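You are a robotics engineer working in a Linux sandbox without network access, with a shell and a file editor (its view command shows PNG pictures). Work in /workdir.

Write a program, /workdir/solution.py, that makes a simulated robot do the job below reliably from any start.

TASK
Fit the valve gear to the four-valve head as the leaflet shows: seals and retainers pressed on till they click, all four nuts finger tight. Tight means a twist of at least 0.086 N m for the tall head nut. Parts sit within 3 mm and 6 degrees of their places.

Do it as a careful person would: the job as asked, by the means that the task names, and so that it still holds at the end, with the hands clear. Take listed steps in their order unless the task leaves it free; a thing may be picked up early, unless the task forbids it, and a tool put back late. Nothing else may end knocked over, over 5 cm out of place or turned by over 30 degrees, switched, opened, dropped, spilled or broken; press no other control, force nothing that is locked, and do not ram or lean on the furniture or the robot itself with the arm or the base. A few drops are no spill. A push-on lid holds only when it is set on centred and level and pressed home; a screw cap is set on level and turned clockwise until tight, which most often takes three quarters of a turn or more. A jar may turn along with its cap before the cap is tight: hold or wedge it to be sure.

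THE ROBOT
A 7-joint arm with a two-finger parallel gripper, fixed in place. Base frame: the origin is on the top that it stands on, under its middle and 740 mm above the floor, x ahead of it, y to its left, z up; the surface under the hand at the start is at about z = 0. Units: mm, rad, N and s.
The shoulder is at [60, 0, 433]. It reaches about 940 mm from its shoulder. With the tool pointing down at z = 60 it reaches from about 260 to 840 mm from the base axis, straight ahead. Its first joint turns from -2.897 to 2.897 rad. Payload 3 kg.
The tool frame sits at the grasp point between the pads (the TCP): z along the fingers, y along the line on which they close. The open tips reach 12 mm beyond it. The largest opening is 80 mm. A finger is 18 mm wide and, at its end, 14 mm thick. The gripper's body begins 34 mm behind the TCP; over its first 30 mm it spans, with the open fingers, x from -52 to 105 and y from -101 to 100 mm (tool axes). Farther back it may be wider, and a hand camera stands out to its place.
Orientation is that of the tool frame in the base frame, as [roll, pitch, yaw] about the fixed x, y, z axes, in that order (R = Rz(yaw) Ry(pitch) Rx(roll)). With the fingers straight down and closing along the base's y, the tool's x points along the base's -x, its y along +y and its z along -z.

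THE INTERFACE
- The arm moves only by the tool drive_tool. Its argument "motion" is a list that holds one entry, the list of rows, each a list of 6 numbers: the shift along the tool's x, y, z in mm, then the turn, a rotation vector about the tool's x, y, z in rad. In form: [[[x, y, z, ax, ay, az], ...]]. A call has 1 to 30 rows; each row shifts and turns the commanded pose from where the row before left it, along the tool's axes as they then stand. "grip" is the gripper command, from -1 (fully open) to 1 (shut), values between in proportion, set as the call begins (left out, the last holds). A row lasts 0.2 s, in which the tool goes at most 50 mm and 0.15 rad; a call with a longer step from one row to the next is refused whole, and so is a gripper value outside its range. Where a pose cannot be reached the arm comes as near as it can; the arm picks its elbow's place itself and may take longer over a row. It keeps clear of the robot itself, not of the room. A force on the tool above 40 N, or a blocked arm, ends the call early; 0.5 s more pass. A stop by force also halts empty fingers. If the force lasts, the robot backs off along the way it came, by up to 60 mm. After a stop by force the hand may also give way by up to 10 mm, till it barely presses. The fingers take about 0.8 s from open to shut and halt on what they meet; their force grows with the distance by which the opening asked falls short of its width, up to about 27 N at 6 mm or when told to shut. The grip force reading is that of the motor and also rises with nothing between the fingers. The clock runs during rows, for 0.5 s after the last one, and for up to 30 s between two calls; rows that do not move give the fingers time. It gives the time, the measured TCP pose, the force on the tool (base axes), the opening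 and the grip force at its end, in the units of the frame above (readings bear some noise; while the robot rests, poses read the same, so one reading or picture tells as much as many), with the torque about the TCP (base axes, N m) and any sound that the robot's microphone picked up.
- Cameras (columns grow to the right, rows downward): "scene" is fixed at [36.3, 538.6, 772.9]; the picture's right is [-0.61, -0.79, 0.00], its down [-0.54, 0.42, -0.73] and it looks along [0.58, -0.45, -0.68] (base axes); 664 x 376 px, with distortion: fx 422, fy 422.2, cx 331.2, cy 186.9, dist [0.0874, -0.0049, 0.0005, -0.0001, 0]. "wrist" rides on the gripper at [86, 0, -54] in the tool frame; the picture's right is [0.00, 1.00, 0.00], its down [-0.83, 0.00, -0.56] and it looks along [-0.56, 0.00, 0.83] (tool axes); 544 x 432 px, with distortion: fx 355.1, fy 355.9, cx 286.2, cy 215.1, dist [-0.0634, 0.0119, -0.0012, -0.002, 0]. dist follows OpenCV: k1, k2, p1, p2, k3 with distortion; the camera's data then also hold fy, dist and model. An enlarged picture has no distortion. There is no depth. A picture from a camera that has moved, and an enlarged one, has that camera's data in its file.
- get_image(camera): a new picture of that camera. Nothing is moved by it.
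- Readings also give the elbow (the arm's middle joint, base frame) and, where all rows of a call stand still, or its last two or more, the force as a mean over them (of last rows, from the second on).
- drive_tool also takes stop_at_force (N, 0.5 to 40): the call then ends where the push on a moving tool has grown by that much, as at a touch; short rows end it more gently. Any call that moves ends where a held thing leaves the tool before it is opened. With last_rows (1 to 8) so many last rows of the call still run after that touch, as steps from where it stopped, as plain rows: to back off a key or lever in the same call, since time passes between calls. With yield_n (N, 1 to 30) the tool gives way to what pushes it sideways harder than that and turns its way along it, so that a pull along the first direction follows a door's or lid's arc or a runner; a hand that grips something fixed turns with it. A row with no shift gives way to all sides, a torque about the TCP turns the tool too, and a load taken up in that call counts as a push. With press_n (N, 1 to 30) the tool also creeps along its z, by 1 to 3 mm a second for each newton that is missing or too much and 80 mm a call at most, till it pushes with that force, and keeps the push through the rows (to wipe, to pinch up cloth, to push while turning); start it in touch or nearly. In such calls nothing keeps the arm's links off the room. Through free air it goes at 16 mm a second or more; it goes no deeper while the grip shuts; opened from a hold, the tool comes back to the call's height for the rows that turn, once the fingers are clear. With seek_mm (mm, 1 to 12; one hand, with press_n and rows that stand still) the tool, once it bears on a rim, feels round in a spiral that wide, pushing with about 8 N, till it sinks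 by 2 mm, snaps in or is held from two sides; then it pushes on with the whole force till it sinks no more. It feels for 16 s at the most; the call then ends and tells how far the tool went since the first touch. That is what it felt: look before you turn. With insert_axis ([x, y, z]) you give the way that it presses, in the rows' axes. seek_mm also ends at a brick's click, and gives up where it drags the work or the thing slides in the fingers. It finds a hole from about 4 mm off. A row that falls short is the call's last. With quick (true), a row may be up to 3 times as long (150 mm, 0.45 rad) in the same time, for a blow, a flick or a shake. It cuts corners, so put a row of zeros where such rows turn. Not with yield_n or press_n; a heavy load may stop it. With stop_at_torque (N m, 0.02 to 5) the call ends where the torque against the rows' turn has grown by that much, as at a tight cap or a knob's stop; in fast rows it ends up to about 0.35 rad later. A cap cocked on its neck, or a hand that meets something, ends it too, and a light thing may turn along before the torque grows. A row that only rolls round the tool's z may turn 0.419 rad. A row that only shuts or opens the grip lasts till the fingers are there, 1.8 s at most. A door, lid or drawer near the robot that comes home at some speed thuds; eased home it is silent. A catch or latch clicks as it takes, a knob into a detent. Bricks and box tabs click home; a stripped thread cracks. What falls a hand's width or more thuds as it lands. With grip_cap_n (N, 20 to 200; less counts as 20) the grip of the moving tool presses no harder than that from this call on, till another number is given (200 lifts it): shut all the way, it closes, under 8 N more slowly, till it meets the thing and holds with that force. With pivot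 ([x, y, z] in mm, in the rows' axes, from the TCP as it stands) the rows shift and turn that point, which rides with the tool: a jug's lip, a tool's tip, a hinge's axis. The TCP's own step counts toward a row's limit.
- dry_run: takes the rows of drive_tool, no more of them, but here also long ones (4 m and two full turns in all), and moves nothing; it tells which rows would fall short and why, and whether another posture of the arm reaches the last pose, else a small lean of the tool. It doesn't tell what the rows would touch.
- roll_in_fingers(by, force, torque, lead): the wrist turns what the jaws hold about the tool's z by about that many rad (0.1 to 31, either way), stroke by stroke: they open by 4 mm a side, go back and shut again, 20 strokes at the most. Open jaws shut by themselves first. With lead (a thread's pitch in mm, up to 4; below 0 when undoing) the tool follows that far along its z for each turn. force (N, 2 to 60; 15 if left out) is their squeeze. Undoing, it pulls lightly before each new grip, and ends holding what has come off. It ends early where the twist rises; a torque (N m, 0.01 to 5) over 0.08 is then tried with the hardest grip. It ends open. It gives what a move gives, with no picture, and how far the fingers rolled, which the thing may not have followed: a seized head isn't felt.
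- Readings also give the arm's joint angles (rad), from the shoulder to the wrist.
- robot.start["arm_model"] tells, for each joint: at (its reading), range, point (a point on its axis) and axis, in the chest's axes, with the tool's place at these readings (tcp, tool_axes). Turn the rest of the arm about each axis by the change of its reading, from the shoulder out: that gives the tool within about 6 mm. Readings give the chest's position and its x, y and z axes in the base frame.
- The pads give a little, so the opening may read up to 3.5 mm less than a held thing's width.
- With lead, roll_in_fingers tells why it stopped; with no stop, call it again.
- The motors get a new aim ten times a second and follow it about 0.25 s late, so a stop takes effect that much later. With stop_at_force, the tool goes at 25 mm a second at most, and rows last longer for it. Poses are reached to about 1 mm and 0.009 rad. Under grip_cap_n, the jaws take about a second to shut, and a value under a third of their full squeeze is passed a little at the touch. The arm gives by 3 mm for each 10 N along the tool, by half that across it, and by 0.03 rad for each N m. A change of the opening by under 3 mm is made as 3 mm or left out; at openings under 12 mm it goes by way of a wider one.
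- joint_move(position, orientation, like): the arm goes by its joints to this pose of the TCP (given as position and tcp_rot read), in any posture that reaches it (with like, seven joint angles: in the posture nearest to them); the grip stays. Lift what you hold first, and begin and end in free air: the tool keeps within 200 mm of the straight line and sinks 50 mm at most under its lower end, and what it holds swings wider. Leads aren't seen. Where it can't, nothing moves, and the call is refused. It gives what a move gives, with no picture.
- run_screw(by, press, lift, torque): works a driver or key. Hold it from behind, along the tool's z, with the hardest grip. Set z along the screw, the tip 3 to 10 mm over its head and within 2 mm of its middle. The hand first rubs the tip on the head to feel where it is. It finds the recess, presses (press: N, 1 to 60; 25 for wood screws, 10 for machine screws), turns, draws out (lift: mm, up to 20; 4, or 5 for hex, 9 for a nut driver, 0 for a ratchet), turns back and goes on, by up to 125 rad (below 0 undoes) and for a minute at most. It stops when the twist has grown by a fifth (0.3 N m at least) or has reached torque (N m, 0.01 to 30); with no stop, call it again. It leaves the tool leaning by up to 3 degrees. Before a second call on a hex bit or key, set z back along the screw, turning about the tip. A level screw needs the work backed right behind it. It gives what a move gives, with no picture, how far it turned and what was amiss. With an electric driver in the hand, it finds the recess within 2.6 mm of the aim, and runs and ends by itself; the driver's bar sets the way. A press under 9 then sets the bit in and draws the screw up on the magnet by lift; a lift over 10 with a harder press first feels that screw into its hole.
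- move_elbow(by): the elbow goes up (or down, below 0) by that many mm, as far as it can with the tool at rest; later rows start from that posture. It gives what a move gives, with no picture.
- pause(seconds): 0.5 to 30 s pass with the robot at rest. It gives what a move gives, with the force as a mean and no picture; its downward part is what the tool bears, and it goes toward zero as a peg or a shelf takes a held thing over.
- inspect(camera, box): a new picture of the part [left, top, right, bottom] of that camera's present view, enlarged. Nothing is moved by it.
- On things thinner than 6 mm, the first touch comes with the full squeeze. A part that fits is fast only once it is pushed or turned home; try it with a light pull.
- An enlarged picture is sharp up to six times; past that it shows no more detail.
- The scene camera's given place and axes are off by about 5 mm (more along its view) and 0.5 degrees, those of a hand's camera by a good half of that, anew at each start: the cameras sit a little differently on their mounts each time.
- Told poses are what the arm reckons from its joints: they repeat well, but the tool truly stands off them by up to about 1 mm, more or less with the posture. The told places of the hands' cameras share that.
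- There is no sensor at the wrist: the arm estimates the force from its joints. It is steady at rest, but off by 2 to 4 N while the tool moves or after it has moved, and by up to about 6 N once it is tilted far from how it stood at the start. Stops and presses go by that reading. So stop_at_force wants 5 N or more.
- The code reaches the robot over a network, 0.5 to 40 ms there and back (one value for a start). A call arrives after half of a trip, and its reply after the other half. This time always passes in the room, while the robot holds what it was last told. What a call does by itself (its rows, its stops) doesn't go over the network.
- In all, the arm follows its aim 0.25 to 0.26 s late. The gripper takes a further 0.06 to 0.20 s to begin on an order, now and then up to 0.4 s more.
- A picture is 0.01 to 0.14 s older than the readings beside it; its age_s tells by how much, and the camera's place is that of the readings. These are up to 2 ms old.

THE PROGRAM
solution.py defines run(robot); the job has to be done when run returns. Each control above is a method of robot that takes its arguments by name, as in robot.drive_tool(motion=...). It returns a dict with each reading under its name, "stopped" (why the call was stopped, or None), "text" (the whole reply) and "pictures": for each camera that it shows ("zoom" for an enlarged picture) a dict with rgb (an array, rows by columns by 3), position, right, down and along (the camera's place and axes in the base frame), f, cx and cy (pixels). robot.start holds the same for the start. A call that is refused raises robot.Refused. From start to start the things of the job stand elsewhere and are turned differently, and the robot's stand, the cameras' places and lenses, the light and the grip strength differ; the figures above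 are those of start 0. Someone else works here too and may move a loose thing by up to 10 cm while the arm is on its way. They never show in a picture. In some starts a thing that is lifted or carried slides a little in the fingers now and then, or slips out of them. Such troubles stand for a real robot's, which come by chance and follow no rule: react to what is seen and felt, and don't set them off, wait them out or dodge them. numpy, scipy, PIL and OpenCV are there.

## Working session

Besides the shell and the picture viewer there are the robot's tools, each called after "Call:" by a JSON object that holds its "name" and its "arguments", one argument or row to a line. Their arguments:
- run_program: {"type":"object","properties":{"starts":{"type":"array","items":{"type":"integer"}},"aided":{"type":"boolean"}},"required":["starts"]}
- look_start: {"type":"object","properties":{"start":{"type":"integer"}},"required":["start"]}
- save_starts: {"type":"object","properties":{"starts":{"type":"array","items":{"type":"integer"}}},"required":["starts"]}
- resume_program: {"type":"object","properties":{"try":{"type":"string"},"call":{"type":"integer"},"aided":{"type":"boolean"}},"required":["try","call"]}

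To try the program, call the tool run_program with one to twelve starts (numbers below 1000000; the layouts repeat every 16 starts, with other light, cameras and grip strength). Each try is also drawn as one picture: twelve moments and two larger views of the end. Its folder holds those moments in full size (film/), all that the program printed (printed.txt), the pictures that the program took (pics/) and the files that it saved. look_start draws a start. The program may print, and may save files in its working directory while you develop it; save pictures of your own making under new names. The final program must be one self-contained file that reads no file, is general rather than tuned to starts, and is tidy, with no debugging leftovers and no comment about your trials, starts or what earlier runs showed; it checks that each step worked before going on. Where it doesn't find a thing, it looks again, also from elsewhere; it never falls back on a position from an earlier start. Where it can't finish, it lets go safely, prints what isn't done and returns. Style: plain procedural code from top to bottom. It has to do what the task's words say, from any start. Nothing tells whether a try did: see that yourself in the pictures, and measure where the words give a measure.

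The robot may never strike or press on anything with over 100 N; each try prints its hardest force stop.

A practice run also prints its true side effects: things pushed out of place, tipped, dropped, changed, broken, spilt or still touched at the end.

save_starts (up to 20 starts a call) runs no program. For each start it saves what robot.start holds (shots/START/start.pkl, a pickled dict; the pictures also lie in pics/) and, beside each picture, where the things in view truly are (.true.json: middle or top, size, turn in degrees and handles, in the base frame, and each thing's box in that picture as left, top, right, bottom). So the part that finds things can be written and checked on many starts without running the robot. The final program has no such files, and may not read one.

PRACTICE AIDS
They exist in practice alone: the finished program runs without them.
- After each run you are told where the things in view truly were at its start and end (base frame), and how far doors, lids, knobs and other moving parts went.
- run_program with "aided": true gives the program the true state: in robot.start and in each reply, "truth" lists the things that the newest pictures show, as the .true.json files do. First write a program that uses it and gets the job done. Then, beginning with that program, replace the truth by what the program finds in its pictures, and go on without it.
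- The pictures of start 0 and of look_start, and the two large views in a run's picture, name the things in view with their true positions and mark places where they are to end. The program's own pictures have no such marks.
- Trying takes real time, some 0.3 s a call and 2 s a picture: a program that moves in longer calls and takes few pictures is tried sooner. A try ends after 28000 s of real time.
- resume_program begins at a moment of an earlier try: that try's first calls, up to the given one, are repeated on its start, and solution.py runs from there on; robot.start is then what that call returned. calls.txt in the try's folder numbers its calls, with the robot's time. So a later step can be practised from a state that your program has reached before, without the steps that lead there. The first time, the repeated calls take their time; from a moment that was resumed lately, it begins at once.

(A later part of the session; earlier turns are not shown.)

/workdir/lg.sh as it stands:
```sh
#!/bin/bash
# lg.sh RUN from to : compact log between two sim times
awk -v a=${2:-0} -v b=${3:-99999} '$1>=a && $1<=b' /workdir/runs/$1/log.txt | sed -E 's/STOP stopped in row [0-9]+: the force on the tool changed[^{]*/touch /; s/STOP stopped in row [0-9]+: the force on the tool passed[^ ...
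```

```bash
cd /workdir && ls src runs | tail -50 && wc -l src/*.py && ./lg.sh 032_start19 0 3000 200 | grep -n -B6 -A4 40N | head -60
```

```text
019_start0
020_start0
021_start0
022_start0
023_start0
024_start0
025_start0
026_start0
027_start0
028_start0
028_start1
028_start2
028_start3
029_start10
029_start11
029_start12
029_start13
029_start14
029_start15
029_start4
029_start5
029_start6
029_start7
029_start8
029_start9
030_start3
031_start0
031_start10
031_start11
031_start13
031_start15
031_start2
031_start3
031_start4
031_start5
031_start7
031_start8
031_start9
032_start19
032_start3

src:
10_shapes.py
20_vision.py
30_robot.py
40_scene.py
45_ways.py
50_parts.py
60_grasp.py
70_fit.py
  255 src/10_shapes.py
  164 src/20_vision.py
  182 src/30_robot.py
   67 src/40_scene.py
  139 src/45_ways.py
  312 src/50_parts.py
  359 src/60_grasp.py
  297 src/70_fit.py
 1775 total
44- 116.7 ! p [177. 313.2 64.9] F [-1.2 2.7 -2.5] gap 55.9 touch 
45- 122.4 resync [-2.71 -0.09 -3.36 0.13 0.4 -0.04]
46- 122.4 examine dowel 62 0.89 [169.36 113.8 8. ] [-0.17 -0.12 -0. ] 0
47- 122.4 BLOCKED
48- 122.4 MAKE ROOM
49- 122.4 shove (array([60., 0., 0.]), array([ 159.51, 158.48, 29.47, -3.82, -139.67, -10.5 ]))
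50: 138.5 ! p [194.3 158.4 31.7] F [-0.8 1.5 0.3] gap 79.9 40N 
51- 145.9 examine dowel 60 0.88 [198.46 113.32 8. ] [-5.68 -0.4 0. ] 0
52- 145.9 plan 10.24 width 9 tool z [-0.56 -0.32 -0.77] G [-9. -0. 16.] set 40
53- 152.9 hover 0.87 [-0.29 -0.35 0. ] 0
54: 155.1 ! p [200.5 114.9 27.5] F [-0.9 2.3 0.1] gap 17.0 40N 
55- 157.2 miss [ 1.25 0.52 -0.85 0.16 -0.06 -0.3 ]
56- 158.3 gap 10.8 of 9
57- 159.6 place [-165.02 40.02 19.16 -0. -0.1 -104.98]
```

```bash
cd /workdir && cat src/10_shapes.py src/20_vision.py
```

```text
"""Fit the valve gear to the four-valve head: seals, springs, retainers, camshaft, dowels, carrier, nuts.

Everything is located by matching edge models to the hand camera's pictures. Lengths are in mm, angles in rad,
poses are 4 x 4 matrices in the base frame unless said otherwise.
"""
import cv2
import numpy as np
from scipy.spatial.transform import Rotation

S = {}


# ---------------------------------------------------------------- poses

def pose(p=(0, 0, 0), R=np.eye(3)):
    T = np.eye(4)
    T[:3, :3], T[:3, 3] = R, p
    return T


def shift(x=0.0, y=0.0, z=0.0):
    return pose((x, y, z))


def spin(axis, angle):
    return pose(R=Rotation.from_euler(axis, angle).as_matrix())


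def twist(vector):
    return Rotation.from_rotvec(vector).as_matrix()


def rotvec(R):
    return Rotation.from_matrix(R).as_rotvec()


def inverse(T):
    return np.linalg.inv(T)


def apply(T, P):
    return np.asarray(P, float) @ T[:3, :3].T + T[:3, 3]


def unit(v):
    return v / (np.linalg.norm(v, axis=-1, keepdims=True) + 1e-12)


def angle(a, b):
    return float(np.arccos(np.clip(unit(np.asarray(a, float)) @ unit(np.asarray(b, float)), -1, 1)))


def apart(A, B):
    return float(np.linalg.norm(A[:3, 3] - B[:3, 3]))


def askew(A, B):
    return float(np.linalg.norm(rotvec(A[:3, :3].T @ B[:3, :3])))


def bearing(T):
    return float(np.arctan2(T[1, 0], T[0, 0]))


def facing(p, heading, tilt=0.0):
    """Tool pose with the fingers down and the camera looking along the heading; a positive tilt raises the camera."""
    return pose(p) @ spin('z', heading) @ spin('y', np.pi + tilt)


# ---------------------------------------------------------------- edge models

def loft(lo, hi, rims=(1, 1), sides=True, T=np.eye(4)):
    """A convex solid between two like polygons: its edges (ends, face normals, sharpness), face planes and corners."""
    lo, hi = apply(T, lo), apply(T, hi)
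    mid = (lo.mean(0) + hi.mean(0)) / 2
    lo2, hi2 = np.roll(lo, -1, 0), np.roll(hi, -1, 0)
    side = unit(np.cross(hi2 - lo, hi - lo2))
    side *= np.sign(np.sum(side * (lo + hi2 - 2 * mid), 1))[:, None]
    up = unit(np.cross(lo - lo.mean(0), lo2 - lo.mean(0)).sum(0))
    up = np.tile(up * np.sign(up @ (hi.mean(0) - mid)), (len(lo), 1))
    before = np.roll(side, 1, 0)
    sharp = np.sum(side * before, 1) < 0.7
    groups = [(lo, lo2, side, -up, sharp | True), (hi, hi2, side, up, sharp | True), (lo, hi, side, before, sharp)]
    edges = [np.c_[g] for g, wanted in zip(groups, (*rims, sides)) if wanted]
    normals = np.r_[side, -up[:1], up[:1]]
    planes = np.c_[normals, np.sum(normals * np.r_[lo, lo[:1], hi[:1]], 1)]
    return np.concatenate(edges + [np.zeros((0, 13))]), planes, np.r_[lo, hi]


def level(outline, z):
    return np.c_[outline, np.full(len(outline), float(z))]


def circle(r, at=(0, 0), n=32):
    a = np.arange(n) * 2 * np.pi / n
    return np.c_[at[0] + r * np.cos(a), at[1] + r * np.sin(a)]


def rounded(a, b, r):
    t = np.linspace(0, np.pi / 2, 7)
    return np.concatenate([np.c_[sx * (a - r) + r * np.cos(t + k * np.pi / 2), sy * (b - r) + r * np.sin(t + k * np.pi / 2)]
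                           for k, (sx, sy) in enumerate([(1, 1), (-1, 1), (-1, -1), (1, -1)])])


def prism(outline, z0, z1, **kw):
    return loft(level(outline, z0), level(outline, z1), **kw)


def cone(r0, z0, r1, z1, at=(0, 0), n=32, **kw):
    return loft(level(circle(r0, at, n), z0), level(circle(r1, at, n), z1), **kw)


def rod(r, z0, z1, at=(0, 0), n=32, **kw):
    return cone(r, z0, r, z1, at, n, **kw)


def block(x0, x1, y0, y1, z0, z1, **kw):
    return prism([(x0, y0), (x1, y0), (x1, y1), (x0, y1)], z0, z1, **kw)


def lathe(*profile):
    return [cone(r0, z0, r1, z1, rims=(k == 0 or profile[k - 1][1] == z0, 1))
            for k, ((r0, z0), (r1, z1)) in enumerate(zip(profile, profile[1:])) if z1 > z0]


def line(points, normal, closed=False, T=np.eye(4)):
    """An edge on a face, such as the rim of a hole."""
    P = apply(T, points)
    a, b = (P, np.roll(P, -1, 0)) if closed else (P[:-1], P[1:])
    n = np.tile(T[:3, :3] @ normal, (len(a), 1))
    return np.c_[a, b, n, n, np.ones(len(a))], None, None


def ring(r, z, side=1, at=(0, 0)):
    return line(level(circle(r, at), z), (0, 0, side), True)


def model(pieces, step=1.0):
    E = np.concatenate([p[0] for p in pieces])
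    count = np.maximum(1, np.round(np.linalg.norm(E[:, 3:6] - E[:, :3], axis=1) / step)).astype(int)
    i = np.repeat(np.arange(len(E)), count)
    t = (np.concatenate([np.arange(c) for c in count]) + 0.5) / count[i]
    E, span = E[i], (E[:, 3:6] - E[:, :3])[i]
    return dict(P=E[:, :3] + span * t[:, None], D=span / count[i, None], N1=E[:, 6:9], N2=E[:, 9:12], sharp=E[:, 12] > 0,
                solids=[p[1:] for p in pieces if p[1] is not None])


def placed(solids, T):
    """The solids (planes, corners) of a model at a pose."""
    out = []
    for planes, corners in solids:
        n = planes[:, :3] @ T[:3, :3].T
        out.append((np.c_[n, planes[:, 3] + n @ T[:3, 3]], apply(T, corners)))
    return out


STEMS = [(33, 15), (33, -15), (-33, 15), (-33, -15)]
STUDS = [(23, 44), (-23, -44), (23, -44), (-23, 44)]
BOARD_TOP, PLATE_TOP, FLOOR_TOP, HEAD_LIFT = 12.0, 22.15, 66.65, 0.65  # over the table
BEARING_TOP, STEM_TOP, STUD_TOP = 89.0, 110.0, 121.0  # in the head's frame


def head_model():
    """The head on its plate: x points to the dark port, the camshaft's gear belongs at -y."""
    out = [block(-87, 87, -79, 79, 12, 21.5, rims=(0, 1), sides=False),
           prism(rounded(56, 68, 16), 21.5, 66, rims=(0, 0), sides=False),
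           line(level(rounded(56, 68, 16), 70.65), (0, 0, 1), True),
           line(level(rounded(52.2, 64.2, 12.5), 70.65), (0, 0, 1), True)]
    for s in (-1, 1):
        out += [rod(15, 50, 70, rims=(0, 0), sides=False, T=shift(z=44) @ spin('y', s * np.pi / 2)),
                block(-13, 13, s * 36, s * 52, 66, 77, rims=(0, 0), sides=False)]
    for at in STEMS:
        out += [ring(12.5, 66, at=at), rod(8, 66, 69, at, rims=(0, 1)), rod(5, 69, 76, at, rims=(0, 1)),
                rod(2.45, 76, 109, at, rims=(0, 0)), cone(2.45, 109, 1.65, STEM_TOP, at, rims=(0, 1))]
    for at in STUDS:
        sx, sy = np.sign(at)
        out += [rod(3.75, BEARING_TOP, 119.55, at, rims=(sx != sy, 0)), cone(3.75, 119.55, 2.77, STUD_TOP, at, rims=(0, 1)),
                block(sx * 13.1, sx * 32, sy * 36, sy * 52, 66, BEARING_TOP, rims=(0, 1), sides=False),
                ring(4.2, 21.5, at=(sx * 78, sy * 70))]
    return model(out + [ring(6.1, BEARING_TOP, at=at) for at in STUDS[:2]])


def camshaft_model(lobed=True):
    """The shaft lies along y with the gear at -y; the lobes' noses point up and outwards."""
    along = spin('x', -np.pi / 2)
    back, nose = np.linspace(0.88, 2 * np.pi - 0.88, 17), np.linspace(-0.88, 0.88, 6)
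    lobe = np.r_[np.c_[11 * np.cos(back), 11 * np.sin(back)], np.c_[9.6 + 4.9 * np.cos(nose), 4.9 * np.sin(nose)]]
    out = [rod(7.95, -54, 38.3, rims=(0, 0), T=along), rod(17, -59, -53.9, T=along)]
    for s in (-1, 1):
        out += [rod(12.85, s * 38.3, s * 49.7, T=along), rod(15.1, s * 32.25, s * 35.3, T=along),
                prism(lobe if lobed else circle(11), s * 4.9, s * 17.1, T=along @ spin('z', s * 0.9 - np.pi / 2))]
    return model(out)


def carrier_model():
    """The origin is in the middle of the face that sits on the bearings."""
    out = [block(-8.55, 8.55, -27.7, 27.7, 23.8, 39, rims=(0, 1)), block(-8.5, 8.5, -37.3, 37.3, 18, 23.8, rims=(0, 1))]
    for s in (-1, 1):
        fork = [(s * 9, -8.7), (s * 30, -19.15), (s * 30, 19.15), (s * 9, 8.7)]
        out += [block(-32, 32, s * 35.9, s * 52, 0, 22.9), prism(fork, 23, 28.7, rims=(0, 0), sides=False),
                line(level(fork[:2], 28.7), (0, 0, 1)), line(level(fork[2:], 28.7), (0, 0, 1))]
    for at in STEMS:
        out += [rod(4.55, 28.7, 31.8, at, n=6, rims=(0, 1)), rod(2.2, 31.8, 34.2, at, n=16, rims=(0, 1))]
    return model(out + [ring(4.5, 22.9, at=at) for at in STUDS])


def board_model():
    """The board with its cleats and pegs, in the frame of the head that it carries."""
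    out = [block(-349.2, 349.2, -149, 129, -1, BOARD_TOP, rims=(0, 1), sides=False)]
    out += [block(x - 2.8, x + 2.8, y - 4.9, y + 4.9, BOARD_TOP, 24.2, rims=(0, 1)) for x in (138, 162) for y in (-9, 79)]
    for s in (-1, 1):
        out += [block(s * 88.7, s * 98.4, -24.7, 24.7, BOARD_TOP, 19, rims=(0, 1)),
                block(-30, 30, s * 80.7, s * 90.2, BOARD_TOP, 19, rims=(0, 1))]
    return model(out, 2)


def leaflet_model():
    """The leaning card with the room behind it. The origin is in the middle of its foot."""
    lean = spin('x', np.pi / 3)
    frames = [line([(d - 210, d, 0), (210 - d, d, 0), (210 - d, 315 - e, 0), (d - 210, 315 - e, 0)], (0, 0, 1), True, lean)
              for d, e in ((0, 0), (5.5, 33))]
    side = [(0, 0), (157.5, 272.8), (165, 272.8), (165, 0)]
    return model(frames + [loft(*([(x, y, z) for y, z in side] for x in (-210, 210)), rims=(0, 0), sides=False)], 4)


def pads_model(gap):
    """The edges of the finger pads that the hand camera sees, in the tool frame."""
    out = []
    for s in (-1, 1):
        T = shift(y=s * gap / 2) @ np.diag([1.0, s, 1, 1])
        out += [line([(8.77, 0.5, -5.4), (8.77, 8.9, -5.4)], (1, 0, -1), T=T),
                line([(8.77, 9.42, -4.7), (8.77, 9.47, 8)], (1, 0, 0), T=T),
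                line(level([(8.77, 0), (2.22, 0), (0, 1.55), (-2.22, 0), (-8.77, 0), (-8.77, 7.9)], -5.4), (0, 0, -1), T=T),
                line([(8.77, 0, -5.4), (8.77, 0, 1.15), (8.77, 1.55, 3.37), (8.77, 0, 5.6), (8.77, 0, 8)], (1, 0, 0), T=T),
                line([(7.3, 1, 10.96), (7.3, 8.4, 10.96)], (1, 0, 1), T=T),
                line([(8.77, 14.34, -3.9), (8.77, 14.18, 8)], (1, 0, 0), T=T)]
    return model(out, 0.5)


MODELS = dict(
    head=head_model(), board=board_model(), leaflet=leaflet_model(),
    camshaft=camshaft_model(), shaft=camshaft_model(False), carrier=carrier_model(),
    seal=model(lathe((6.5, -6), (6.5, 1), (5.2, 2.8), (5.2, 3.45), (5.6, 3.45), (5.6, 4.2), (5, 4.2), (5, 5.35), (4.4, 6))
               + [ring(2.72, 6), ring(5.2, -6, -1)], 0.6),
    spring=model([rod(11.2, -15.6, 15.6), ring(8.2, 15.6), ring(8.2, -15.6, -1)], 0.8),
    retainer=model(lathe((7, -6), (7.8, -5.2), (7.8, -3), (11, -3), (11, 0.5), (6.5, 1.25), (6.5, 6))
                   + [ring(2.72, 6), ring(3.57, -6, -1)], 0.6),
    dowel=model(lathe((5.5, -8), (6, -7.45), (6, 7.45), (5.5, 8)) + [ring(4.7, 8), ring(4.7, -8, -1)], 0.6),
    nut=model([rod(8.15, -8, -6.45), rod(7.5, -6.45, 8, n=6, rims=(0, 1)), ring(4.3, 8), ring(4.3, -8, -1)], 0.6))
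MODELS['coil'] = model([rod(11.2, -15.6, 15.6)], 0.8)
MODELS['coil']['sharp'][:] = False
STAND = [block(-200, 148, -132, 219, 0, 101)[1:], rod(85, 100, 330, (55, 0), 12)[1:]]
RIM = [block(*box, 66, 70.7)[1:] for s in (-1, 1) for box in ((s * 52, s * 56, -60, 60), (-48, 48, s * 64, s * 68))]


# ---------------------------------------------------------------- matching models to pictures

def project(pic, P):
    c = (np.atleast_2d(P) - pic['T'][:3, 3]) @ pic['T'][:3, :3]
    return c[:, :2] / np.maximum(c[:, 2:], 1) * pic['f'] + pic['c'], c[:, 2]


def sight(pic, uv):
    uv = np.atleast_2d(uv)
    return unit(np.c_[(uv - pic['c']) / pic['f'], np.ones(len(uv))] @ pic['T'][:3, :3].T)


def at_height(pic, uv, z):
    d, eye = sight(pic, uv), pic['T'][:3, 3]
    return eye + d * ((z - eye[2]) / d[:, 2])[:, None]


def hidden(P, eye, solids, slack=0.12):
    out = np.zeros(len(P), bool)
    rays = unit(P - eye)
    for planes, corners in solids:
        corners = unit(corners - eye)
        centre = unit(corners.mean(0))
        spread = (corners @ centre).min()
        i = np.flatnonzero(~out & ((rays @ centre >= spread) | (spread < 0.1)))
        if len(i):
            a, b = P[i] @ planes[:, :3].T - planes[:, 3] + slack, planes[:, :3] @ eye - planes[:, 3] + slack
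            t = a / (a - b + 1e-12)
            out[i] = np.maximum(np.where(a > b, t, 0).max(1), 0) < np.minimum(np.where(a < b, t, 1).min(1), 1)
    return out


def showing(M, T, pic):
    """Indices of the model's edge points that this picture should show."""
    eye = apply(inverse(T), pic['T'][:3, 3])
    d = eye - M['P']
    f1, f2 = np.sum(M['N1'] * d, 1) > 0, np.sum(M['N2'] * d, 1) > 0
    i = np.flatnonzero(np.where(M['sharp'], f1 | f2, f1 != f2))
    uv, z = project(pic, apply(T, M['P'][i]))
    i = i[np.all((uv > 3) & (uv < np.array(pic['rgb'].shape[1::-1]) - 4), 1) & (z > 20)]
    i = i[~hidden(M['P'][i], eye, M['solids'])]
    return i[~hidden(apply(T, M['P'][i]), pic['T'][:3, 3], pic['screens'])]


def outline(M, T, pic):
    """The edge points that show: place, pixel, normal in the picture, length in mm and pixels per mm."""
    i = showing(M, T, pic)
    X = apply(T, M['P'][i])
    uv, z = project(pic, X)
    t = project(pic, X + M['D'][i] @ T[:3, :3].T * 0.01)[0] - uv
    scale = pic['f'] / np.maximum(z, 1)
    return X, uv, unit(t[:, ::-1] * (1, -1)), np.linalg.norm(t, axis=1) * 100 / scale, scale


def sample(image, uv):
    uv = uv.astype(np.float32)
    return cv2.remap(image, uv[..., 0], uv[..., 1], cv2.INTER_LINEAR, borderMode=cv2.BORDER_REPLICATE)


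def snap(pic, uv, n, reach):
    """Offset along each normal to the likeliest edge within reach (pixels), and how clear that edge is."""
    step = max(reach / 7, 0.5)
    k = np.arange(-12, 13) * step
    side = n[:, None, ::-1] * (1, -1) * max(step, 1.0)
    grid = uv[:, None] + n[:, None] * k[:, None]
    key = ('blurred', round(step * 0.8))
    if key not in pic:
        pic[key] = cv2.GaussianBlur(pic['rgb'].astype(np.float32), (0, 0), max(key[1], 0.7))
    a, b, c = (sample(pic[key], grid + side * s) for s in (-1, 0, 1))
    m = (a + b + c) / 3
    across = np.linalg.norm(m[:, 2:] - m[:, :-2], axis=2)
    along = np.linalg.norm(a - c, axis=2)[:, 1:-1] * min(step, 1.0)
    g = (np.maximum(across - along, 0) / (m[:, 1:-1].mean(2) + 25) / min(step, 1.0))[:, 1:-1]
    peak = (across[:, 1:-1] >= across[:, 2:]) & (across[:, 1:-1] >= across[:, :-2])
    clear = peak * g ** 2 / (g ** 2 + 0.07 ** 2)
    j = (clear * (g + 1e-6) ** 0.25 * np.exp(-(k[2:-2] / reach) ** 2)).argmax(1)
    r = np.arange(len(j))
    left, top, right = across[r, j], across[r, j + 1], across[r, j + 2]
    return k[j + 2] + step * np.clip(0.5 * (left - right) / (left - 2 * top + right - 1e-9), -0.5, 0.5), clear[r, j]


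def fit(M, T, pics, reaches, freedom=(20, 20, 20, 1, 1, 1), axes=np.eye(3)):
    """Pull the pose onto the pictures' edges. freedom: how far it may shift and turn along the given axes."""
    total, prior = np.zeros(6), 1 / np.array(freedom, float) ** 2
    for reach in reaches:
        terms = []
        for pic in pics:
            X, uv, n, length, scale = outline(M, T, pic)
            if len(X) >= 5:
                span = max(reach * np.median(scale), 1.5)
                off, clear = snap(pic, uv, n, span)
                g = np.c_[n, -np.sum(n * (uv - pic['c']), 1) / pic['f']] @ pic['T'][:3, :3].T
                terms.append((np.c_[g @ axes, np.cross(X - T[:3, 3], g) @ axes], off / scale, 0.45 * span / scale,
                              clear * length / (0.2 ** 2 + (1.5 / scale) ** 2 + (0.5 * reach) ** 2)))
        if not terms:
            break
        J, e, tolerance, weight = map(np.concatenate, zip(*terms))
        d = np.zeros(6)
        for soft in (2, 1.4, 1, 1):
            w = weight / (1 + ((e - J @ d) / tolerance / soft) ** 2) ** 2
            d = np.linalg.solve(J.T * w @ J + np.diag(prior), J.T * w @ e - prior * total)
        total += d
        T = pose(T[:3, 3] + axes @ d[:3], twist(axes @ d[3:]) @ T[:3, :3])
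    return T


def agreement(M, T, pics, tolerance=0.25):
    """Length of model edge that the pictures confirm, and the length that they should show."""
    found = total = 0.0
    for pic in pics:
        X, uv, n, length, scale = outline(M, T, pic)
        if len(X) >= 5:
            span = max(tolerance * np.median(scale), 1.0)
            off, clear = snap(pic, uv, n, span * 1.5)
            found += np.sum(length * clear * np.exp(-0.5 * (off / span) ** 2))
            total += length.sum()
    return found, total + 1e-6


def grain(pic, shrink):
    """Edge directions (as doubled angles) of the picture, shrunk by that factor."""
    key = ('grain', shrink)
    if key not in pic:
        image = cv2.resize(pic['rgb'].astype(np.float32), None, fx=1 / shrink, fy=1 / shrink, interpolation=cv2.INTER_AREA)
        image = cv2.GaussianBlur(np.log(image + 25), (0, 0), 0.7)
        gx, gy = cv2.Sobel(image, -1, 1, 0, scale=0.25), cv2.Sobel(image, -1, 0, 1, scale=0.25)
        xx, yy, xy = (gx * gx).sum(2), (gy * gy).sum(2), (gx * gy).sum(2)
        pic[key] = np.dstack([xx - yy, 2 * xy]) / (xx + yy + 0.12 ** 2)[..., None]
        if 'blank' in pic:
            pic[key][cv2.resize(pic['blank'].astype(np.uint8), xx.shape[::-1]) > 0] = 0
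    return pic[key]


def slide(M, T, pic, radius, density=2.0):
    """The best level shift of this pose within the radius, by matching edge directions, with its worth."""
    X, uv, n, length, scale = outline(M, T, pic)
    if len(X) < 10:
        return -1e9, T
    k = max(1.0, round(np.median(scale) / density * 2) / 2)
    q = (uv + 0.5) / k - 0.5
    r = int(radius * np.median(scale) / k) + 1
    lo = np.floor(q.min(0)).astype(int)
    size = np.ceil(q.max(0)).astype(int) - lo + 2
    stamp = np.zeros((size[1], size[0], 2), np.float32)
    i = np.round(q - lo).astype(int)
    np.add.at(stamp, (i[:, 1], i[:, 0]), np.c_[n[:, 0] ** 2 - n[:, 1] ** 2, 2 * n[:, 0] * n[:, 1]] * length[:, None])
    area = cv2.warpAffine(grain(pic, k), np.float32([[1, 0, r - lo[0]], [0, 1, r - lo[1]]]), tuple(map(int, size + 2 * r)),
                          flags=cv2.INTER_NEAREST)
    _, best, _, at = cv2.minMaxLoc(cv2.matchTemplate(area, stamp, cv2.TM_CCORR))
    moved = project(pic, T[:3, 3])[0] + (np.array(at) - r) * k
    return best - 0.25 * length.sum(), pose(at_height(pic, moved, T[2, 3])[0], T[:3, :3])


def search(M, guesses, pics, radius, reaches, keep=4, density=2.0, **kw):
    """The pose that the pictures bear out best: its worth, the confirmed share of its edges and the pose."""
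    ranked = sorted((slide(M, T, pics[0], radius, density) for T in guesses), key=lambda c: -c[0])
    out = []
    for _, T in ranked[:keep]:
        T = fit(M, slide(M, T, pics[0], radius / 2, density)[1], pics, reaches, **kw)
        found, total = agreement(M, T, pics, reaches[-1])
        out.append((found - 0.4 * total, found / total, T))
    return max(out, key=lambda c: c[0])
```

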